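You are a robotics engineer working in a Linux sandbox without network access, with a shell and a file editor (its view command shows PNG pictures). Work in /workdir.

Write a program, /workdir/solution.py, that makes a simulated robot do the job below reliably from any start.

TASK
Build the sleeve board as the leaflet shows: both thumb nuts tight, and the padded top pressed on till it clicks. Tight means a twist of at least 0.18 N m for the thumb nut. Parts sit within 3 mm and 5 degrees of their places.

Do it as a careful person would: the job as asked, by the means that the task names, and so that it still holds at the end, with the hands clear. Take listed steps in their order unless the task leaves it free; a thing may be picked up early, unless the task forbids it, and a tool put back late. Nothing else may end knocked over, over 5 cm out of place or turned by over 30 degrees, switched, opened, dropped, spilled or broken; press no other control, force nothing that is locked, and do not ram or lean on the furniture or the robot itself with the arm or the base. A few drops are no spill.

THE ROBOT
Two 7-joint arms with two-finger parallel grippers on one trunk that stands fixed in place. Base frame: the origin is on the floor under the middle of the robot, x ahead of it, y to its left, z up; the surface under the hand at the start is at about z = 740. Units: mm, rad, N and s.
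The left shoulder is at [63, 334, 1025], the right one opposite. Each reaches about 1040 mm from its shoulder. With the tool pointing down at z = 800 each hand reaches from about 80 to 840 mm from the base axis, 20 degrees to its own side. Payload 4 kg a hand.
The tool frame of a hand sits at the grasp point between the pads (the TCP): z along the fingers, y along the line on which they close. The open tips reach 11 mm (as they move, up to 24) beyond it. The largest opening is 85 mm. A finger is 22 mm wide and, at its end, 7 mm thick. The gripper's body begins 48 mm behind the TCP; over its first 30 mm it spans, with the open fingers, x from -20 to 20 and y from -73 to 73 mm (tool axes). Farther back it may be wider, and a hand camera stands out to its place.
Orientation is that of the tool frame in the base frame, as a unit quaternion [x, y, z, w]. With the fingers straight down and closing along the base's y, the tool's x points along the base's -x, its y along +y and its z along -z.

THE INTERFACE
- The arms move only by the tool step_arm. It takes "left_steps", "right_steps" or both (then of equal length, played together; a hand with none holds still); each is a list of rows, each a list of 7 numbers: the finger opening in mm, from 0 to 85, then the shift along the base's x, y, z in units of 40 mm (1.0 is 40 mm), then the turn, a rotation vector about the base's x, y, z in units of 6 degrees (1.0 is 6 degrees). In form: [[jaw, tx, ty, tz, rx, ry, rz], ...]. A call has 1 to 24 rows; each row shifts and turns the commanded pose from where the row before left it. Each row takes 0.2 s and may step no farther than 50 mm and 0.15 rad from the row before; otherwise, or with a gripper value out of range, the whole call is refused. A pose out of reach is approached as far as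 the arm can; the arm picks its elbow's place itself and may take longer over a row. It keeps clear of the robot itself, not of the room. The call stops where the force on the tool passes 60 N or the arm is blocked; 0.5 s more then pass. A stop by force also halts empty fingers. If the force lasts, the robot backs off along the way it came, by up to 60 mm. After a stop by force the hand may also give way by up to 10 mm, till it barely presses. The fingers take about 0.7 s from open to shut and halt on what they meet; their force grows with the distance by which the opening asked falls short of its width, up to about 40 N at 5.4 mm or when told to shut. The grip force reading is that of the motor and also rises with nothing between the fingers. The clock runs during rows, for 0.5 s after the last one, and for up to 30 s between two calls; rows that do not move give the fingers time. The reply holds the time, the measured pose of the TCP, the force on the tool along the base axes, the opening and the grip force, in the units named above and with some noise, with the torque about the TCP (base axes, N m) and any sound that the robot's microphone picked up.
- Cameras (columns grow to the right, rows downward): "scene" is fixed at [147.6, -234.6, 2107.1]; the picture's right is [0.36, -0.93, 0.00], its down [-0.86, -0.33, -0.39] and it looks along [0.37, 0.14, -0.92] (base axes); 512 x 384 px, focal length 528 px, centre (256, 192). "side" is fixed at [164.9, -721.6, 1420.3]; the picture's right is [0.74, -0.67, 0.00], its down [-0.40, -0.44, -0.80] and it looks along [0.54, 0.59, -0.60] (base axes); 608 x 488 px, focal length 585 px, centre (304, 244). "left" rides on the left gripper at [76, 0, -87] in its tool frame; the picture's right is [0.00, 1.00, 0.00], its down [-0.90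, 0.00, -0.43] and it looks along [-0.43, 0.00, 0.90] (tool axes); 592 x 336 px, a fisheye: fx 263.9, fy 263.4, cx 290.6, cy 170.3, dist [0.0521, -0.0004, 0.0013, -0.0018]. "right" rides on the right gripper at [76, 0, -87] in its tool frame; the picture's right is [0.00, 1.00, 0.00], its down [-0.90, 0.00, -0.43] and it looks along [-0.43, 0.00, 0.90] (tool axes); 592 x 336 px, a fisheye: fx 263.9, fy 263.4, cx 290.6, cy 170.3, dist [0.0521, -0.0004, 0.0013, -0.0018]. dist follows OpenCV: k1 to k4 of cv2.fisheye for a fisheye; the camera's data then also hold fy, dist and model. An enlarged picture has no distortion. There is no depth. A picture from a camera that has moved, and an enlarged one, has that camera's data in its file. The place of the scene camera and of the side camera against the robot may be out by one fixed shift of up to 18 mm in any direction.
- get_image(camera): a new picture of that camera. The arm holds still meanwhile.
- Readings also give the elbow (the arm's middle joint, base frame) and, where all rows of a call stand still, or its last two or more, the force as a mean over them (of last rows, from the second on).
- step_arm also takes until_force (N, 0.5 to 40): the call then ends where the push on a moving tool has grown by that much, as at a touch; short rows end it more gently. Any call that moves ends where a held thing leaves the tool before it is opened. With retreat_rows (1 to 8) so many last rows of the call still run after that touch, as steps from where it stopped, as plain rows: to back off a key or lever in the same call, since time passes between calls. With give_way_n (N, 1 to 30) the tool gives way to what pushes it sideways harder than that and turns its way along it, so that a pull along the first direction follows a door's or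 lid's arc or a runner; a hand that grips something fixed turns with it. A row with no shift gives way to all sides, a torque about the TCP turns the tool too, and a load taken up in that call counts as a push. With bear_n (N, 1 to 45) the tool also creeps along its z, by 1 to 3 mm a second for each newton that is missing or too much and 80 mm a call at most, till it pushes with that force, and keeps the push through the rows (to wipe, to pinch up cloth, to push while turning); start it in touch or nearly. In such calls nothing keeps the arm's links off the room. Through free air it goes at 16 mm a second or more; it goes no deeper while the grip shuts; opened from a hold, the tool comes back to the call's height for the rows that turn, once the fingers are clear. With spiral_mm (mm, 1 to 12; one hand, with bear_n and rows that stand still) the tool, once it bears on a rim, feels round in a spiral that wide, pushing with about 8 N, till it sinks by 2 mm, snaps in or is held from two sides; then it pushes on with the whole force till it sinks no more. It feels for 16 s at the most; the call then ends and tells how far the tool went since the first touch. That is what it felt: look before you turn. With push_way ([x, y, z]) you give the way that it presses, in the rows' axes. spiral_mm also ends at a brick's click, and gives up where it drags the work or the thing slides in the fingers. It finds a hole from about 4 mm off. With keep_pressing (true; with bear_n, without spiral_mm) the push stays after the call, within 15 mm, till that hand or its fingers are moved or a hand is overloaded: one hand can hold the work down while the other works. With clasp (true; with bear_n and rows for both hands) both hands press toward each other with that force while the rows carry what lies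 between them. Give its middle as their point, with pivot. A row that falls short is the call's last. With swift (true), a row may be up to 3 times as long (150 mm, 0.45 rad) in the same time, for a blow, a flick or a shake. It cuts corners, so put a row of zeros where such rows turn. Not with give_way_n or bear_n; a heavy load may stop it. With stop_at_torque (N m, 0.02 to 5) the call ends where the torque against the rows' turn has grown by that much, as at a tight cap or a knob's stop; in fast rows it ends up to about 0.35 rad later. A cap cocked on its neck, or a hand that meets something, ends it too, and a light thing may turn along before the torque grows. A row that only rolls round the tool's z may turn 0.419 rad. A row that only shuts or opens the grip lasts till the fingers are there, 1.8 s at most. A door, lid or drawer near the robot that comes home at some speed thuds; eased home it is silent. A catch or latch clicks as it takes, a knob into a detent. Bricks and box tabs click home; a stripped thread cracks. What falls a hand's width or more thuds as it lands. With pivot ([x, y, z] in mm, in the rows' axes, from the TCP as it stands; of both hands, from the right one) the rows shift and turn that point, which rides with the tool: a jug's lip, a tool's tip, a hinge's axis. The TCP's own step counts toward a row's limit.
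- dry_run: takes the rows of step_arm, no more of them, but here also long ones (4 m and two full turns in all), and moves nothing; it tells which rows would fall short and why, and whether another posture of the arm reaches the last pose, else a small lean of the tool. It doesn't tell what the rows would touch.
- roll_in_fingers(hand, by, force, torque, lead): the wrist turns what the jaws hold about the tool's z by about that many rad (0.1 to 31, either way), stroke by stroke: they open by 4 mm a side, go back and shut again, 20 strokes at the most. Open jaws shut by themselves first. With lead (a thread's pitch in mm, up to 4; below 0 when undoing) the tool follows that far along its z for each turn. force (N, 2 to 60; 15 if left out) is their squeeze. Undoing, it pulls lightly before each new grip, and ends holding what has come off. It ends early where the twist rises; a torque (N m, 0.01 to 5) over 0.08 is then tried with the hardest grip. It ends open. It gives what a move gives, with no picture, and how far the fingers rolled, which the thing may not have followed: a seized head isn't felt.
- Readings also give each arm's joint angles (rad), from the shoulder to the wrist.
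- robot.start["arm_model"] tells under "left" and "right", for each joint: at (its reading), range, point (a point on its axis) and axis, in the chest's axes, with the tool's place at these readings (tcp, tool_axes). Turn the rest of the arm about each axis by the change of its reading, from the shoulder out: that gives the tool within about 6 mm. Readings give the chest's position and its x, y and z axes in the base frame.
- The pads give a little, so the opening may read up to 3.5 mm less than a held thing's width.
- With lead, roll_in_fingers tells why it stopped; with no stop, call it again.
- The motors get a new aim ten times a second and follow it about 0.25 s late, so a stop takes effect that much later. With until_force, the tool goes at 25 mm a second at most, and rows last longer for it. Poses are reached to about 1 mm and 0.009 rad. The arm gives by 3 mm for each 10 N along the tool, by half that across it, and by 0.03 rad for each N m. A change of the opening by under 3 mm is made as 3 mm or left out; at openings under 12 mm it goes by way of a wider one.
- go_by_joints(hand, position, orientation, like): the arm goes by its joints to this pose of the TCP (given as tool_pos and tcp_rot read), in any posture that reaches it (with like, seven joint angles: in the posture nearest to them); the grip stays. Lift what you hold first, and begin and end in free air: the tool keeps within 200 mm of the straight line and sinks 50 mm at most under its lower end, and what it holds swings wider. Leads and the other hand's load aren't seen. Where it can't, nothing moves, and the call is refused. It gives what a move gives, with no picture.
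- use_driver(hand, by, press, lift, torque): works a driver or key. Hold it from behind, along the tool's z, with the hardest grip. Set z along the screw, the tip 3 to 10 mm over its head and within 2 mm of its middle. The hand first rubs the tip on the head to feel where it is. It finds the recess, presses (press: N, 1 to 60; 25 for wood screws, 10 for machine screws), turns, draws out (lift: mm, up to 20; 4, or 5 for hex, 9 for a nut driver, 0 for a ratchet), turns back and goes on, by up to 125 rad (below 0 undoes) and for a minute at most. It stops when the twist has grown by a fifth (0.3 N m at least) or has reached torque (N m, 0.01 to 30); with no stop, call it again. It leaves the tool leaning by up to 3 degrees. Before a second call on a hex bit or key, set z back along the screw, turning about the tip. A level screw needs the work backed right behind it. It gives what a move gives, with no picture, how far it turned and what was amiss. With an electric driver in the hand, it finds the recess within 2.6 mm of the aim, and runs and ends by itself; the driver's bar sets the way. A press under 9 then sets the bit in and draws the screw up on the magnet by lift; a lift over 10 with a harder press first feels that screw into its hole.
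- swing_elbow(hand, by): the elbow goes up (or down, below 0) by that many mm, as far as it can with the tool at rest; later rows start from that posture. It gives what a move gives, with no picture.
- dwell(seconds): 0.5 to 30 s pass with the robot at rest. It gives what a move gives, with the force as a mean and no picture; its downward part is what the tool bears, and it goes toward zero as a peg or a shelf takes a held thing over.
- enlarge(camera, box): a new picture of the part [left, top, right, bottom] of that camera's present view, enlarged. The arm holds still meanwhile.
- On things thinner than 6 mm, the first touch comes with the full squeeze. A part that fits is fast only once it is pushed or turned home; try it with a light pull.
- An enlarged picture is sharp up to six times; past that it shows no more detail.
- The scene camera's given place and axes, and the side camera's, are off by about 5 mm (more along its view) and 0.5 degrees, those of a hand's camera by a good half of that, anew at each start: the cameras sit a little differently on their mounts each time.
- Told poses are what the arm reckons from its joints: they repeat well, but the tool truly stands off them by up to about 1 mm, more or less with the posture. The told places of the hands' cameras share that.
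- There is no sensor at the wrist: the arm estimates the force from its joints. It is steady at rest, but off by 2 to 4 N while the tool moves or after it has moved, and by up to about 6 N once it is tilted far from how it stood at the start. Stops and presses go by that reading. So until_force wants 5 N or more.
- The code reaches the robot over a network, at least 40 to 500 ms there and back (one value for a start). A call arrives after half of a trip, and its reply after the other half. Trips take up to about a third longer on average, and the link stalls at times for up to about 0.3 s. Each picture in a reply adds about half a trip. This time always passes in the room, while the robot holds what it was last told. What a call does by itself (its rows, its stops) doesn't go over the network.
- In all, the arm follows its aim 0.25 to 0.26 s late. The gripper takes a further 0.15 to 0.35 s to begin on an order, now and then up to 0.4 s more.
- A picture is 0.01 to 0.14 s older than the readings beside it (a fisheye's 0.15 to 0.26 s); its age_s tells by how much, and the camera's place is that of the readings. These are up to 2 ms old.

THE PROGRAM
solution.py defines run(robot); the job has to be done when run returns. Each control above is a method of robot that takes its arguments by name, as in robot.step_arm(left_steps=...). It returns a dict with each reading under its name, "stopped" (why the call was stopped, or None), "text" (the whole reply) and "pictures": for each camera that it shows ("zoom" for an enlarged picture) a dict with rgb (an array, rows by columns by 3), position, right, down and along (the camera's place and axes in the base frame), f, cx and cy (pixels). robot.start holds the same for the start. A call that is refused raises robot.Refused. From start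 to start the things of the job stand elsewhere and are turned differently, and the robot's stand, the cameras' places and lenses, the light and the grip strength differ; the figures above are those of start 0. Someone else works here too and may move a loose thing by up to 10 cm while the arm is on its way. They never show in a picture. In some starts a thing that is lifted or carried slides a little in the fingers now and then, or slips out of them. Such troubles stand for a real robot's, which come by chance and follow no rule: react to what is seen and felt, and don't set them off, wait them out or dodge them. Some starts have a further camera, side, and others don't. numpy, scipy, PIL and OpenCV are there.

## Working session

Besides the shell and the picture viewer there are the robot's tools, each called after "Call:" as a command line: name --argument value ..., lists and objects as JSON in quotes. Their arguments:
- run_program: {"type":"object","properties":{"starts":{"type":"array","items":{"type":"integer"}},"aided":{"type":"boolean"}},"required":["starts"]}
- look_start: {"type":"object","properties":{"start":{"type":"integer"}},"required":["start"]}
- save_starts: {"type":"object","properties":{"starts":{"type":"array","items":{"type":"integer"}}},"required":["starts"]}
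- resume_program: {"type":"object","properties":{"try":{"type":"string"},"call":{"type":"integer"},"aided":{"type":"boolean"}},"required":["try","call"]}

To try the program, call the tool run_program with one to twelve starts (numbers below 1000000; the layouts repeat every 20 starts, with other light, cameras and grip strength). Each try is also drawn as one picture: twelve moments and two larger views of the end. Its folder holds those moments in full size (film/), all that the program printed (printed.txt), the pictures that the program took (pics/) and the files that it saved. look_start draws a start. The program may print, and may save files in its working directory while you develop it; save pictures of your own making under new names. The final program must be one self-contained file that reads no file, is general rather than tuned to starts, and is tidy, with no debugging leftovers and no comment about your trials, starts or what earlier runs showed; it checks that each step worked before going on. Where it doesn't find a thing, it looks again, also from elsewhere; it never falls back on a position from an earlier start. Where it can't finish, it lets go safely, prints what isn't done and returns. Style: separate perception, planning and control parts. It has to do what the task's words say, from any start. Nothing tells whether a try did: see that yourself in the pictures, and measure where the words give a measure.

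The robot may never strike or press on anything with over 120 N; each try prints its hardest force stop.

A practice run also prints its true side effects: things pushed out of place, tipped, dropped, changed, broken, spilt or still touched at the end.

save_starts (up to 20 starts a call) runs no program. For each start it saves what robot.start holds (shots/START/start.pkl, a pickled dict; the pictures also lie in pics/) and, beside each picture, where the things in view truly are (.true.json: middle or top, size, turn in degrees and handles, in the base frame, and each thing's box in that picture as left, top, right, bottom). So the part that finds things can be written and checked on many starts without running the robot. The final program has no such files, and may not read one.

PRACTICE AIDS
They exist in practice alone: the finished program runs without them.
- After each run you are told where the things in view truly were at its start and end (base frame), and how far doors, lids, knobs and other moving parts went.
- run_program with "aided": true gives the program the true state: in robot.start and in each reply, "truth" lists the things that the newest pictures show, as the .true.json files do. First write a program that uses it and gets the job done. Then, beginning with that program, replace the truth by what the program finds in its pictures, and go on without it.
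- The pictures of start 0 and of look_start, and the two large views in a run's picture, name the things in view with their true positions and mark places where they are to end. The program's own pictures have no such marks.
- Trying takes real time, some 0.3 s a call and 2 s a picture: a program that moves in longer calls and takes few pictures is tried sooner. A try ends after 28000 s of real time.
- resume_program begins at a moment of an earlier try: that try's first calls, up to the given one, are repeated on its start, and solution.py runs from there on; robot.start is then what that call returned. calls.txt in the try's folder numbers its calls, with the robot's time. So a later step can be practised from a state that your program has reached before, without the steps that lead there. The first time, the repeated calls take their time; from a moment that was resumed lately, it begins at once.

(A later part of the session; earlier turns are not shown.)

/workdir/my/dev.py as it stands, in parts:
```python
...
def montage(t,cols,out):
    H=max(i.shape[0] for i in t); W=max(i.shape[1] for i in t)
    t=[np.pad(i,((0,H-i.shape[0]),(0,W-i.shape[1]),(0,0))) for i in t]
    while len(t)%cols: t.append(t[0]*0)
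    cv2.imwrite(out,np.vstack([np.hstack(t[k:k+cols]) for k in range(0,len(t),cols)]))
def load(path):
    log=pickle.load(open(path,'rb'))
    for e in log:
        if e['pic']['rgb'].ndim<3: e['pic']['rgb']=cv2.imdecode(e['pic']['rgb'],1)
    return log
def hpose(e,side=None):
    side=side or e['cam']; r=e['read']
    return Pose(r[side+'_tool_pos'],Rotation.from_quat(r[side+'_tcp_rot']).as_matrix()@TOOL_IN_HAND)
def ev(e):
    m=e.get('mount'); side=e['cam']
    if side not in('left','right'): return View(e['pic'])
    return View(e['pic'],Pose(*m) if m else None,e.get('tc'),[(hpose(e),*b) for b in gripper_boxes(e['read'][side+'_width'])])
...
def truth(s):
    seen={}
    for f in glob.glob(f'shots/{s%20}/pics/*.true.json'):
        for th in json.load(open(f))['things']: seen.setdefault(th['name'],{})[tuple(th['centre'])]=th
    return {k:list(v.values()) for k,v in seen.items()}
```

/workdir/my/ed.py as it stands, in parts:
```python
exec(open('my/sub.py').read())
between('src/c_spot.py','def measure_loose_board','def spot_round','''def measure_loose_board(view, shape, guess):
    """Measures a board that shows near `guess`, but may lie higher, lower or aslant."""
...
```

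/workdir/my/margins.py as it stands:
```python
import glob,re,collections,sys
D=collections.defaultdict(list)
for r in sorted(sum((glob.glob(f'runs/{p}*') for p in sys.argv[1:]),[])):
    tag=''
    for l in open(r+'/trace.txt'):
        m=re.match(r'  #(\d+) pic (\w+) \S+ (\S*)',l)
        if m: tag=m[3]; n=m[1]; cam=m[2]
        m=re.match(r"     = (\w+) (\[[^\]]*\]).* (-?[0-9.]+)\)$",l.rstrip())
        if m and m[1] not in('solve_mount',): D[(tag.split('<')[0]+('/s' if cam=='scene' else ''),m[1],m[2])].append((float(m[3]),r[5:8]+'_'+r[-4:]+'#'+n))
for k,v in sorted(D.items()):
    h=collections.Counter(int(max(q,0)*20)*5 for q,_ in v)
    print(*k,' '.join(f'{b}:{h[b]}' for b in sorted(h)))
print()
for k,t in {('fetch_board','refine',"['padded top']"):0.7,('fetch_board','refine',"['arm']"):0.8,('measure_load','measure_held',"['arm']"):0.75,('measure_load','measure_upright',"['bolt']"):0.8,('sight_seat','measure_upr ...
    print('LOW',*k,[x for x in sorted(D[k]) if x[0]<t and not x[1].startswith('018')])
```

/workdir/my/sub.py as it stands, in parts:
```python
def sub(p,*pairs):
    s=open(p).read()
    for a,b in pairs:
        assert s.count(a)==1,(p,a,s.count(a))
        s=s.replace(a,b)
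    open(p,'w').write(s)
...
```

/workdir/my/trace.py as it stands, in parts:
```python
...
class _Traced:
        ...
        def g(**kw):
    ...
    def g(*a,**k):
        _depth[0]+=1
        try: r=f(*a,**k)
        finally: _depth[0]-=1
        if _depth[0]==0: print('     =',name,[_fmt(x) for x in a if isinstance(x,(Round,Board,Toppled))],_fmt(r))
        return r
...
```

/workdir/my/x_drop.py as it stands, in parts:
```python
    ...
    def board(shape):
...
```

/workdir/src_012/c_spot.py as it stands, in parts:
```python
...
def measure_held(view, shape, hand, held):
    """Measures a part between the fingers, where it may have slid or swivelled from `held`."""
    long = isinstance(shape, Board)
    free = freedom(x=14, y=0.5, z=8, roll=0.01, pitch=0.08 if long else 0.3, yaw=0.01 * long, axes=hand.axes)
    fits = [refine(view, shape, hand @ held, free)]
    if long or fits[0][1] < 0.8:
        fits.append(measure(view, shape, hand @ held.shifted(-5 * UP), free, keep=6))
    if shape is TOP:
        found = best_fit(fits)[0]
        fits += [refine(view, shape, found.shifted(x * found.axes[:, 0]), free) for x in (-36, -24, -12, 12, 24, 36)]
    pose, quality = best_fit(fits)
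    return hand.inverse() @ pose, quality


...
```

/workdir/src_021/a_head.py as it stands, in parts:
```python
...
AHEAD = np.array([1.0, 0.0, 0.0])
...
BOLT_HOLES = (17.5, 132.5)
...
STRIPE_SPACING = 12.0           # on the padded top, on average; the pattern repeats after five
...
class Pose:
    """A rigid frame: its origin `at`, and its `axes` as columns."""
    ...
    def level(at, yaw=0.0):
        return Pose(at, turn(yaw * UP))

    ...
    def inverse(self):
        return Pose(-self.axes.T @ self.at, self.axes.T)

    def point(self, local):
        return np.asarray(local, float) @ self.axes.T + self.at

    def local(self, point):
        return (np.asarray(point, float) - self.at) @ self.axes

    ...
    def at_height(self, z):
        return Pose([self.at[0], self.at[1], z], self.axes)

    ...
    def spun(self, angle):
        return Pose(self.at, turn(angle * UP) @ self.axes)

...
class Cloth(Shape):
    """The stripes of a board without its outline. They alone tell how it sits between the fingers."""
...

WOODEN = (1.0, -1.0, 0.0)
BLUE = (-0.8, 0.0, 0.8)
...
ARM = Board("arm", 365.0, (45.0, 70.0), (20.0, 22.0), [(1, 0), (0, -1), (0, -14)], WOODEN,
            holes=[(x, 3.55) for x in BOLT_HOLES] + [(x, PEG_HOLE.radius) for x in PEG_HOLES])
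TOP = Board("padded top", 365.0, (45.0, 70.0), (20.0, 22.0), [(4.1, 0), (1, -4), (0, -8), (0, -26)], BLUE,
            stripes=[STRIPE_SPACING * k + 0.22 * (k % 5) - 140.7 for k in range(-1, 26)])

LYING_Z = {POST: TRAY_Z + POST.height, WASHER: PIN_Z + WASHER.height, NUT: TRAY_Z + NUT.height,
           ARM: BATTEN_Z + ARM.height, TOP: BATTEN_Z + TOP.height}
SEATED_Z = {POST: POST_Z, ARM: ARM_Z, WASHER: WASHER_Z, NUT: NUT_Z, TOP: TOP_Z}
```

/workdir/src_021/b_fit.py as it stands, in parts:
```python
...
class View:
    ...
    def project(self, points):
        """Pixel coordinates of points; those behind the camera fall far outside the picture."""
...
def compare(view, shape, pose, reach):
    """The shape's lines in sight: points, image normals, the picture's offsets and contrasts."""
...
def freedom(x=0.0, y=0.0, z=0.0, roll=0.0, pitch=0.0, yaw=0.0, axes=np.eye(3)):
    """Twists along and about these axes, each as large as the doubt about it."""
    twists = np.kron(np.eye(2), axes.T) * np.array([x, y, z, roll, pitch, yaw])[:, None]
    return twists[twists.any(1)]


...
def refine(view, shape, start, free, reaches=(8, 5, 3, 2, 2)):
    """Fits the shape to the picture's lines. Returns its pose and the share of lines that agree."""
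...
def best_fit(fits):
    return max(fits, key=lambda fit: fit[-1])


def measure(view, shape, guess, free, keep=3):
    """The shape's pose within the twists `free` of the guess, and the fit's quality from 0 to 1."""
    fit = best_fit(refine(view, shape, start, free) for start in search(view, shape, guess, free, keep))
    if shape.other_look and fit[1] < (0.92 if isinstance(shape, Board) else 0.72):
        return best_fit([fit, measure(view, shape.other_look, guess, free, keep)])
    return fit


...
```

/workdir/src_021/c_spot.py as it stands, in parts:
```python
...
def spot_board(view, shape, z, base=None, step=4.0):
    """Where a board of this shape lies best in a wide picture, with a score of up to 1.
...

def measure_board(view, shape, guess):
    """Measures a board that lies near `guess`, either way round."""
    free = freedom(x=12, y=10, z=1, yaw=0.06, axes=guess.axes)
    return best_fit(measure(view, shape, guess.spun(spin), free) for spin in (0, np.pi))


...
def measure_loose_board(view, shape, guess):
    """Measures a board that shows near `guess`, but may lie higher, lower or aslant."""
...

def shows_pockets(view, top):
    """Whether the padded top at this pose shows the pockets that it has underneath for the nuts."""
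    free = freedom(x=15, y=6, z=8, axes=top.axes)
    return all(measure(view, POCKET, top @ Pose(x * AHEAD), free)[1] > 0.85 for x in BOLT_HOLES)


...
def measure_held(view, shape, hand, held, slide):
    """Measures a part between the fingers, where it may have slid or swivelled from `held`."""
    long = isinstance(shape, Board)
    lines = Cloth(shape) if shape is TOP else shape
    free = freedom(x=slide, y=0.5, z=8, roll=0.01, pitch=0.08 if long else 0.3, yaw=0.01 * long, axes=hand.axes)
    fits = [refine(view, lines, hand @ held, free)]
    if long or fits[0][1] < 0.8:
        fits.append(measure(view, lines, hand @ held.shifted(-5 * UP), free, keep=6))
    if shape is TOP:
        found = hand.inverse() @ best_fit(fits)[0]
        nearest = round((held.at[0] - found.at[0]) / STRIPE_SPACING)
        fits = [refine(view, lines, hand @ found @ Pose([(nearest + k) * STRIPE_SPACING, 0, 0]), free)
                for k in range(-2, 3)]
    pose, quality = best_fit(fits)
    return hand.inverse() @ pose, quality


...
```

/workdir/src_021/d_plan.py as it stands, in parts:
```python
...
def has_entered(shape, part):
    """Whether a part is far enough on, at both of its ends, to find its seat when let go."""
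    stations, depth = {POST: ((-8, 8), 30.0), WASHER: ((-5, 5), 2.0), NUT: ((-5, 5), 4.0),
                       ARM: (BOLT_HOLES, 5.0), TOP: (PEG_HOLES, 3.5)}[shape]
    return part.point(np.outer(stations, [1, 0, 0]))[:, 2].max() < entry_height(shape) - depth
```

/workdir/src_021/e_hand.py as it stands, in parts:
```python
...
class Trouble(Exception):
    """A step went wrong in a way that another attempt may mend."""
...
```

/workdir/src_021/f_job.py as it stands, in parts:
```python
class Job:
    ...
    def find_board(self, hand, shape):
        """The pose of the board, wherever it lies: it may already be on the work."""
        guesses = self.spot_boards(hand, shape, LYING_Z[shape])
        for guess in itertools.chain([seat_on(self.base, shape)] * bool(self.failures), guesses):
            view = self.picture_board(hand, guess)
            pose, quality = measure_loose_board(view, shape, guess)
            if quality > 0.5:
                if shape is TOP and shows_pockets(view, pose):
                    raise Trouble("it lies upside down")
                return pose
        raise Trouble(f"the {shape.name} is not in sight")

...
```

View /workdir/my/a.png

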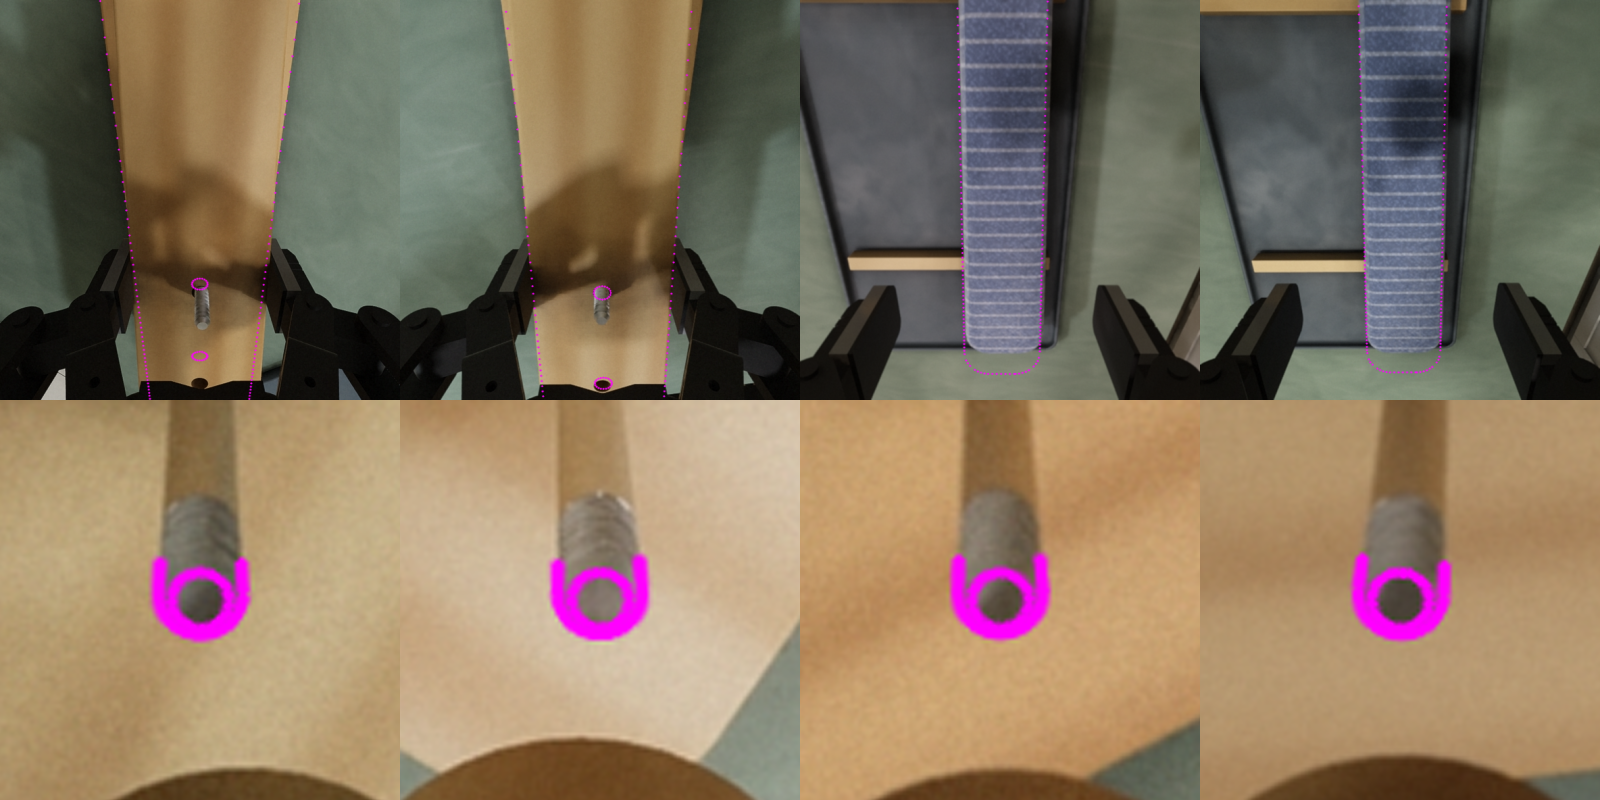

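```bash
cd /workdir && for r in 020_start1307 021_start1313 020_start1302 021_start1312; do grep "\['padded top'\]" runs/$r/trace.txt | grep -v "spot_board\|has_ent" | sed -E "s/ +/ /g; s/\['padded top'\]//" | cut -c1-100; echo; done
```

```text
 = measure_loose_board  ([ 779.87 -284.18 784.9 ] r[ -0. -0. -165.34] 0.80)
 = refine  ([ 778.99 -285.16 785.63] r[ -0. -0. -165.4] 0.52)
 = measure_held  ([-37.34 0.04 11.62] r[ 0.07 -0.11 -0.24] 1.00)
 = measure_held  ([-37.52 0.04 11.66] r[ 0.16 -0.08 -0.24] 0.97)
 = measure_held  ([-37.13 0.04 11.84] r[ 0.14 -0.11 -0.24] 0.97)

 = measure_loose_board  ([ 681.53 -383.21 784.8 ] r[ -0. -0. -170.09] 0.83)
 = refine  ([ 681.9 -384.26 783.97] r[ -0. -0. -169.42] 0.54)
 = measure_held  ([-37.9 0.06 12.26] r[-0.07 -0.06 -0.39] 0.95)
 = measure_held  ([-37.92 0.06 12.64] r[-0.14 -0.07 -0.5 ] 1.00)
 = measure_held  ([-37.73 0.06 12.58] r[-0.16 -0.13 -0.56] 1.00)

 = measure_loose_board  ([ 751.44 -260.73 785.85] r[ -0. -0. -179.1] 0.86)
 = refine  ([ 751.23 -260.17 786.09] r[ -0. -0. -179.15] 0.63)
 = measure_held  ([-12.96 0. 9.44] r[-0.05 -0.18 0.25] 0.98)
 = measure_held  ([-12.64 0. 9.8 ] r[-0.1 -0.2 0.21] 1.00)
 = measure_held  ([-13.05 0. 9.73] r[-0.09 0.13 0.18] 1.00)

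 = measure_loose_board  ([ 706.65 -412.54 786.45] r[ 0. 0. 176.91] 0.90)
 = refine  ([ 706.73 -413.13 786.15] r[ 0. 0. 176.79] 0.65)
 = measure_held  ([-13.13 -0. 9.25] r[ 0.04 0.08 -0.14] 0.98)
 = measure_held  ([-13.29 -0. 9.39] r[ 0.16 0.05 -0.08] 1.00)
 = measure_held  ([-13.15 -0. 9.31] r[ 0.21 -0.11 -0.06] 1.00)
```

```bash
cd /workdir
cat > /tmp/e6.py <<'E'
exec(open('my/sub.py').read())
sub('src/c_spot.py',('''def measure_board(view, shape, guess):
    """Measures a board that lies near `guess`, either way round."""
    free = freedom(x=12, y=10, z=1, yaw=0.06, axes=guess.axes)
    return best_fit(measure(view, shape, guess.spun(spin), free) for spin in (0, np.pi))
''','''def count_stripes(view, shape, pose, free, counts=range(-6, 7)):
    """A fit to stripes may be off by whole ones. Returns the best of those shifted by these counts."""
    return best_fit(refine(view, shape, pose @ Pose(count * STRIPE_SPACING * AHEAD), free) for count in counts)


def measure_board(view, shape, guess):
    """Measures a board that lies near `guess`, either way round."""
    free = freedom(x=12, y=10, z=1, yaw=0.06, axes=guess.axes)
    fits = [measure(view, shape, guess.spun(spin), free) for spin in (0, np.pi)]
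    if shape is TOP:
        fits += [count_stripes(view, look, best_fit(fits)[0], free) for look in (TOP, TOP.other_look)]
    return best_fit(fits)
'''),
("""        found = hand.inverse() @ best_fit(fits)[0]
        nearest = round((held.at[0] - found.at[0]) / STRIPE_SPACING)
        fits = [refine(view, lines, hand @ found @ Pose([(nearest + k) * STRIPE_SPACING, 0, 0]), free)
                for k in range(-2, 3)]
""","""        found = best_fit(fits)[0]
        nearest = round((held.at[0] - hand.local(found.at)[0]) / STRIPE_SPACING)
        fits = [count_stripes(view, lines, found, free, range(nearest - 2, nearest + 3))]
"""))
E
python3 /tmp/e6.py; cat > my/t44.py <<'E'
exec(open('my/dev.py').read())
for r in sorted(glob.glob('runs/01[234]*')+glob.glob('runs/02[01]*'))[int(sys.argv[1])::2]:
    log=load(r+'/log.pkl'); s=int(r.split('start')[1]); th=truth(s)['padded top'][0]; tp=Pose.level(th['centre'],np.radians(th['yaw']))
    last=max([i for i,e in enumerate(log) if 'tighten' in e['tag']],default=999)
    I=[i for i,e in enumerate(log) if e['tag'].startswith('picture_board<find_board') and i>last]
    if not I: continue
    i=I[0]; g,_=spot_board(ev(log[i-1]),TOP,LYING_Z[TOP],Pose(*log[i]['base'])); v=ev(log[i]); t0=time.time()
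    p,q=measure_loose_board(v,TOP,g); dt=time.time()-t0
    free=freedom(x=12,y=10,z=1,yaw=0.06,axes=p.axes)
    q2=max(count_stripes(v,k,p,free,[c for c in range(-6,7) if c])[1] for k in (TOP,TOP.other_look))
    print(f"{s}: g{tp.local(g.at)[0]:.0f} e{tp.local(p.at)[0]:.0f} q{q:.2f}/{q2:.2f} {dt:.0f}s",end=' | ',flush=True)
E
(python3 my/t44.py 0 > /tmp/a0 2>&1 & python3 my/t44.py 1 > /tmp/a1 2>&1; wait); cat /tmp/a0 /tmp/a1
```

```text
1002: g8 e0 q0.88/0.82 2s | 1013: g7 e-1 q0.90/0.81 2s | 1100: g0 e1 q0.84/0.83 2s | 1103: g7 e-1 q0.83/0.77 2s | 1106: g-5 e-0 q0.89/0.81 2s | 1108: g-65 e-97 q0.12/0.21 5s | 1110: g8 e1 q0.83/0.82 2s | 1112: g6 e1 q0.90/0.84 2s | 1201: g5 e-0 q0.79/0.77 7s | 1203: g7 e1 q0.87/0.83 2s | 1209: g-4 e-1 q0.91/0.85 2s | 1213: g7 e0 q0.84/0.80 2s | 1215: g9 e-0 q0.89/0.84 2s | 1217: g-2 e-0 q0.87/0.82 2s | 1300: g8 e0 q0.81/0.80 2s | 1302: g-4 e1 q0.86/0.81 2s | 1304: g1 e0 q0.88/0.85 2s | 1306: g7 e36 q0.81/0.81 3s | 1308: g4 e-0 q0.89/0.83 2s | 1310: g4 e0 q0.89/0.81 2s | 1312: g6 e-1 q0.90/0.79 2s | 1314: g6 e-0 q0.90/0.83 2s | 1316: g8 e1 q0.84/0.82 2s | 1318: g2 e1 q0.81/0.80 2s | 1005: g10 e-12 q0.82/0.81 2s | 1018: g-2 e-1 q0.90/0.86 2s | 1101: g9 e-0 q0.86/0.83 2s | 1104: g-3 e-1 q0.90/0.83 2s | 1107: g3 e-1 q0.86/0.84 2s | 1109: g-4 e-1 q0.81/0.80 2s | 1111: g6 e-0 q0.88/0.83 2s | 1202: g-4 e-0 q0.82/0.82 2s | 1205: g6 e1 q0.88/0.84 2s | 1212: g-2 e0 q0.86/0.82 2s | 1214: g-30 e-75 q0.06/0.07 2s | 1216: g8 e-1 q0.85/0.81 2s | 1301: g9 e0 q0.85/0.81 2s | 1303: g7 e-0 q0.90/0.84 2s | 1305: g-2 e1 q0.81/0.81 2s | 1307: g8 e23 q0.80/0.78 2s | 1309: g-4 e-0 q0.87/0.82 2s | 1311: g-2 e-1 q0.90/0.84 2s | 1313: g11 e25 q0.83/0.81 2s | 1315: g9 e1 q0.87/0.87 3s | 1317: g-2 e-0 q0.86/0.83 2s | 1319: g-1 e-0 q0.84/0.83 2s | 
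```

```bash
cd /workdir && cat > my/t45.py <<'E'
exec(open('my/dev.py').read()); import copy
PL=copy.copy(ARM.other_look); PL.tint=None
pit=lambda h:np.degrees(np.arctan2(h.axes[0,2],h.axes[2,2]))
for r in sorted(glob.glob('runs/01[2349]*')+glob.glob('runs/02[01]*'))[int(sys.argv[1])::2]:
    for e in pickle.load(open(r+'/log.pkl','rb')):
        if e['load']=='arm' and e['tag'].startswith('measure_load'):
            e['pic']['rgb']=cv2.imdecode(e['pic']['rgb'],1); v=ev(e); H=hpose(e); h0=Pose(*e['held']); on='is_on' in e['tag']; sl=0.0 if on else 14.0
            o=[measure_held(v,k,H,h0,sl) for k in (ARM,PL)]
            if min(q for _,q in o)<0.8 or abs(o[0][0].at[2]-o[1][0].at[2])>0.7 or abs(pit(o[0][0])-pit(o[1][0]))>0.7:
                print(r[-4:],e['n'],'on' if on else 'air',' | '.join(f"q{q:.2f} dz{h.at[2]-h0.at[2]:.1f} dp{pit(h)-pit(h0):.1f} {int(has_entered(ARM,H@h))}" for h,q in o),flush=True)
E
(python3 my/t45.py 0 > /tmp/b0 2>&1 & python3 my/t45.py 1 > /tmp/b1 2>&1; wait); cat /tmp/b0 /tmp/b1 | head -40
```

```text
1002 102 on q0.84 dz-0.4 dp0.5 1 | q0.90 dz-0.3 dp-0.3 1
1100 103 on q0.79 dz-1.6 dp1.0 1 | q0.80 dz-1.6 dp1.1 1
1108 102 on q0.92 dz-0.6 dp3.0 1 | q0.95 dz0.0 dp-0.1 1
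1110 139 on q0.78 dz0.6 dp0.5 1 | q0.91 dz-0.2 dp-0.2 1
1110 142 on q0.88 dz-0.4 dp1.3 1 | q0.85 dz0.4 dp0.6 1
1110 155 on q0.76 dz-0.1 dp3.4 1 | q0.84 dz0.3 dp-0.1 1
1110 158 on q0.85 dz1.4 dp-0.2 1 | q0.85 dz0.3 dp0.7 1
1110 171 on q0.76 dz1.8 dp1.0 1 | q0.87 dz0.1 dp-0.3 1
1110 187 on q0.74 dz1.5 dp1.2 1 | q0.82 dz-0.3 dp-0.2 1
1215 123 on q0.85 dz-1.2 dp-3.4 1 | q0.92 dz-1.0 dp-4.2 1
1217 124 on q0.70 dz-1.5 dp0.8 1 | q0.85 dz-0.4 dp-4.8 1
2104 139 on q0.77 dz0.0 dp-0.0 1 | q0.92 dz0.0 dp-0.0 1
2109 121 on q0.73 dz0.4 dp0.2 1 | q0.89 dz0.4 dp0.2 1
1300 107 on q0.75 dz-1.5 dp-4.3 1 | q0.82 dz-1.6 dp-5.0 1
1302 106 on q0.63 dz-2.2 dp-2.9 1 | q0.71 dz-2.3 dp-2.9 1
1304 124 on q0.55 dz-4.9 dp5.1 1 | q0.73 dz-1.8 dp-2.1 1
1306 145 on q0.81 dz0.1 dp3.2 1 | q0.78 dz-0.4 dp3.7 1
1310 118 on q0.64 dz-0.8 dp1.2 1 | q0.80 dz-1.0 dp-3.2 1
1005 143 on q0.86 dz-1.0 dp3.1 1 | q0.78 dz-0.0 dp-0.7 1
1111 120 on q0.83 dz0.4 dp3.3 1 | q0.83 dz0.5 dp-0.3 1
1114 140 on q0.78 dz-2.2 dp-3.5 1 | q0.90 dz-2.2 dp-3.6 1
1202 102 on q0.77 dz-0.5 dp0.1 1 | q0.80 dz-0.3 dp-0.9 1
1216 107 on q0.68 dz-1.5 dp1.1 1 | q0.83 dz-1.8 dp0.3 1
1305 119 on q0.87 dz-0.8 dp2.6 1 | q0.85 dz-1.4 dp0.2 1
1307 103 on q0.85 dz0.4 dp1.9 1 | q0.90 dz0.2 dp0.2 1
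1309 103 on q0.89 dz-1.1 dp3.2 1 | q0.93 dz-0.4 dp0.2 1
1311 169 on q0.72 dz-2.3 dp-1.7 1 | q0.69 dz-2.2 dp-2.8 1
1319 103 on q0.80 dz-0.6 dp2.9 1 | q0.88 dz1.0 dp-0.9 1
```

```bash
cd /workdir && cat > my/t46.py <<'E'
exec(open('my/dev.py').read())
def case(r):
    log=load(r+'/log.pkl'); s=int(r.split('start')[1]); th=truth(s)['padded top'][0]; tp=Pose.level(th['centre'],np.radians(th['yaw'])).at_height(786)
    last=max([i for i,e in enumerate(log) if 'tighten' in e['tag']],default=999)
    I=[i for i,e in enumerate(log) if e['tag'].startswith('picture_board<find_board') and i>last]
    return (s,tp,log[I[0]-1],log[I[0]]) if I else None
if __name__=='__main__':
  T=[]
  for r in ('020_start1306','020_start1307','021_start1313','014_start1214'):
    s,tp,e0,e=case('runs/'+r); v=ev(e); p,q=refine(v,TOP,tp,freedom(x=3,y=3,z=1,yaw=0.02,axes=tp.axes))
    im=np.clip(v.rgb,0,255).astype(np.uint8)[...,::-1].copy()
    P,n,g,c=compare(v,TOP,p,2)
    for px,ok in zip(v.project(P),(abs(g)<1.2)&(c>0.04)): cv2.circle(im,tuple(int(x) for x in px.round()),1,(0,255,0) if ok else (0,0,255),-1)
    print(s,q,im.shape); k=400/max(im.shape[:2]); T.append(cv2.resize(im,None,fx=k,fy=k,interpolation=cv2.INTER_AREA))
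  montage(T,4,'my/a.png')
E
python3 my/t46.py
```

```text
1306 0.7909967845659164 (592, 592, 3)
1307 0.7684887459807074 (592, 592, 3)
1313 0.8167202572347267 (592, 592, 3)
1214 0.0 (592, 592, 3)
```

View /workdir/my/a.png

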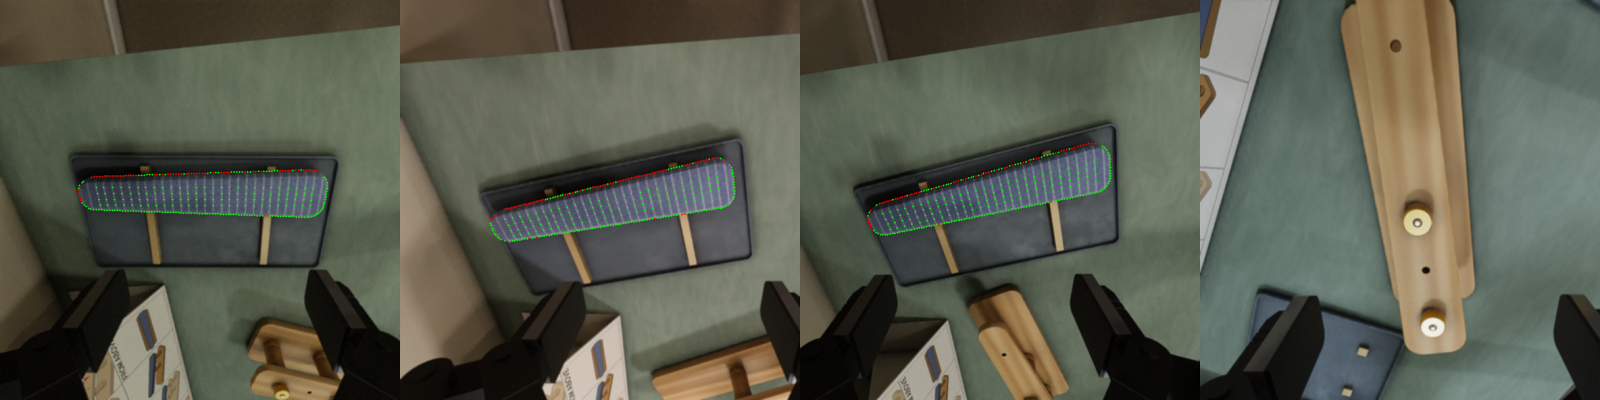

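```bash
cd /workdir && cp src_021/c_spot.py src/c_spot.py && cat > /tmp/e7.py <<'E'
exec(open('my/sub.py').read())
sub('src/c_spot.py',('''def shows_pockets(''','''def centred_by_ends(view, top):
    """A fit of the padded top may be off by whole stripes. Returns the pose that has its ends in their places."""
    def agreement(pose):
        points, _, gaps, contrast = compare(view, TOP, pose, 4)
        at_ends = np.abs(pose.local(points)[:, 0]) > TOP.length / 2 - 10.0
        return np.sum(at_ends * (np.abs(gaps) < 3.0) * contrast / (contrast + 0.1))

    return max((top @ Pose(count * STRIPE_SPACING * AHEAD) for count in sorted(range(-5, 6), key=abs)), key=agreement)


def shows_pockets('''),
("""    lines = Cloth(shape) if shape is TOP else shape
""","""    lines = HELD_LOOK.get(shape, shape)
"""))
sub('src/a_head.py',("""
LYING_Z = {""","""HELD_LOOK = {ARM: Untinted(ARM), TOP: Cloth(TOP)}

LYING_Z = {"""),
('''WOODEN = (1.0''','''class Untinted(Shape):
    """The edges of a board's face, whatever lies behind them. That may be wood like its own."""

    def __init__(self, board):
        self.face = board.other_look

    def edges(self, eye):
        return self.face.edges(eye)


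WOODEN = (1.0'''))
sub('src/f_job.py',("""                if shape is TOP and shows_pockets(view, pose):
                    raise Trouble("it lies upside down")
                return pose
""","""                if shape is TOP:
                    pose = centred_by_ends(view, pose)
                    if shows_pockets(view, pose):
                        raise Trouble("it lies upside down")
                return pose
"""))
E
python3 /tmp/e7.py; cat > my/t44.py <<'E'
__name__='x'; exec(open('my/t46.py').read())
def ag(view,pose):
    points,_,gaps,contrast=compare(view,TOP,pose,4); return np.sum((np.abs(pose.local(points)[:,0])>172.5)*(np.abs(gaps)<3)*contrast/(contrast+0.1))
for r in sorted(glob.glob('runs/01[234]*')+glob.glob('runs/02[01]*'))[int(sys.argv[1])::2]:
    c=case(r)
    if not c: continue
    s,tp,e0,e=c; g,_=spot_board(ev(e0),TOP,LYING_Z[TOP],Pose(*e['base'])); v=ev(e)
    p0,q=measure_loose_board(v,TOP,g)
    if q<0.5: continue
    p=centred_by_ends(v,p0); a=sorted(ag(v,p@Pose(k*12*AHEAD)) for k in range(-5,6))
    print(f"{s}: {tp.local(p0.at)[0]:.0f}>{tp.local(p.at)[0]:.0f} {a[-1]:.0f}/{a[-2]:.0f}",end=' | ',flush=True)
E
(python3 my/t44.py 0 > /tmp/a0 2>&1 & python3 my/t44.py 1 > /tmp/a1 2>&1; wait); cat /tmp/a0 /tmp/a1; cat > my/t45.py <<'E'
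exec(open('my/dev.py').read())
R=[]
for r in sorted(glob.glob('runs/01[2349]*')+glob.glob('runs/02[01]*')):
    for e in pickle.load(open(r+'/log.pkl','rb')):
        if e['load']=='arm' and e['tag'].startswith('measure_load<check'):
            e['pic']['rgb']=cv2.imdecode(e['pic']['rgb'],1); v=ev(e); H=hpose(e); h0=Pose(*e['held'])
            a,qa=measure_held(v,ARM,H,h0,14.0); k=HELD_LOOK.pop(ARM); b,qb=measure_held(v,ARM,H,h0,14.0); HELD_LOOK[ARM]=k
            P=np.outer(BOLT_HOLES,AHEAD); R.append(np.r_[qa,qb,(a.point(P)-b.point(P)).ravel()])
R=np.array(R); print(len(R)); print(R.min(0)); print(R.mean(0)); print(R.max(0))
E
echo; python3 my/t45.py
```

```text
1002: 0>0 23/16 | 1013: -1>-1 23/9 | 1100: 1>1 23/9 | 1103: -1>-1 22/16 | 1106: -0>-0 22/14 | 1110: 1>1 23/8 | 1112: 1>1 23/11 | 1201: -0>-0 20/13 | 1203: 1>1 22/16 | 1209: -1>-1 25/9 | 1213: 0>0 20/11 | 1215: -0>-0 24/16 | 1217: -0>-0 21/16 | 1300: 0>0 21/16 | 1302: 1>1 21/15 | 1304: 0>0 23/10 | 1306: -0>-0 22/11 | 1308: -0>-0 24/15 | 1310: 0>0 21/12 | 1312: -1>-1 20/8 | 1314: -0>-0 23/14 | 1316: 1>1 23/11 | 1318: 0>0 20/11 | 1005: 0>0 19/13 | 1018: -1>-1 22/11 | 1101: -0>-0 23/15 | 1104: -1>-1 21/10 | 1107: -1>-1 23/16 | 1109: -1>-1 23/9 | 1111: -0>-0 23/16 | 1202: -0>-0 19/15 | 1205: 1>1 21/14 | 1212: 0>0 24/9 | 1216: -1>-1 23/16 | 1301: 0>0 21/15 | 1303: -0>-0 23/16 | 1305: 1>1 21/14 | 1307: 23>-1 20/13 | 1309: -0>-0 23/10 | 1311: -1>-1 23/16 | 1313: 25>1 23/16 | 1315: 1>1 24/17 | 1317: -0>-0 23/15 | 1319: -0>-0 24/12 | 
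112
[ 0.937  0.854 -0.08  -0.048 -0.135 -0.082 -0.119 -0.204]
[ 0.985  0.97  -0.001  0.     0.001 -0.001 -0.001  0.005]
[1.    1.    0.09  0.021 0.083 0.092 0.048 0.247]
```

```bash
cd /workdir && cat my/build.sh && wc -l src/* && grep -n "0\.45\|0\.55\|0\.7\b" src/f_job.py
```

```text
#!/bin/sh
# usage: build.sh [extra dev files]; "final" builds without tracing
cd /workdir
if [ "$1" = final ]; then cat src/[a-f]_*.py > solution.py; else cat src/[a-f]_*.py "$@" my/trace.py > solution.py; fi
python3 -c "import solution" && python3 -m pyflakes solution.py 2>/dev/null; rm -rf __pycache__
  284 src/a_head.py
  275 src/b_fit.py
  261 src/c_spot.py
  236 src/d_plan.py
  290 src/e_hand.py
  465 src/f_job.py
 1811 total
260:            if quality > 0.55 and not shows_on_bolt(view, self.base, part):
309:        if quality < 0.7:
323:            if quality > 0.55:
390:        if quality < 0.45:
414:        if quality < 0.55:
```

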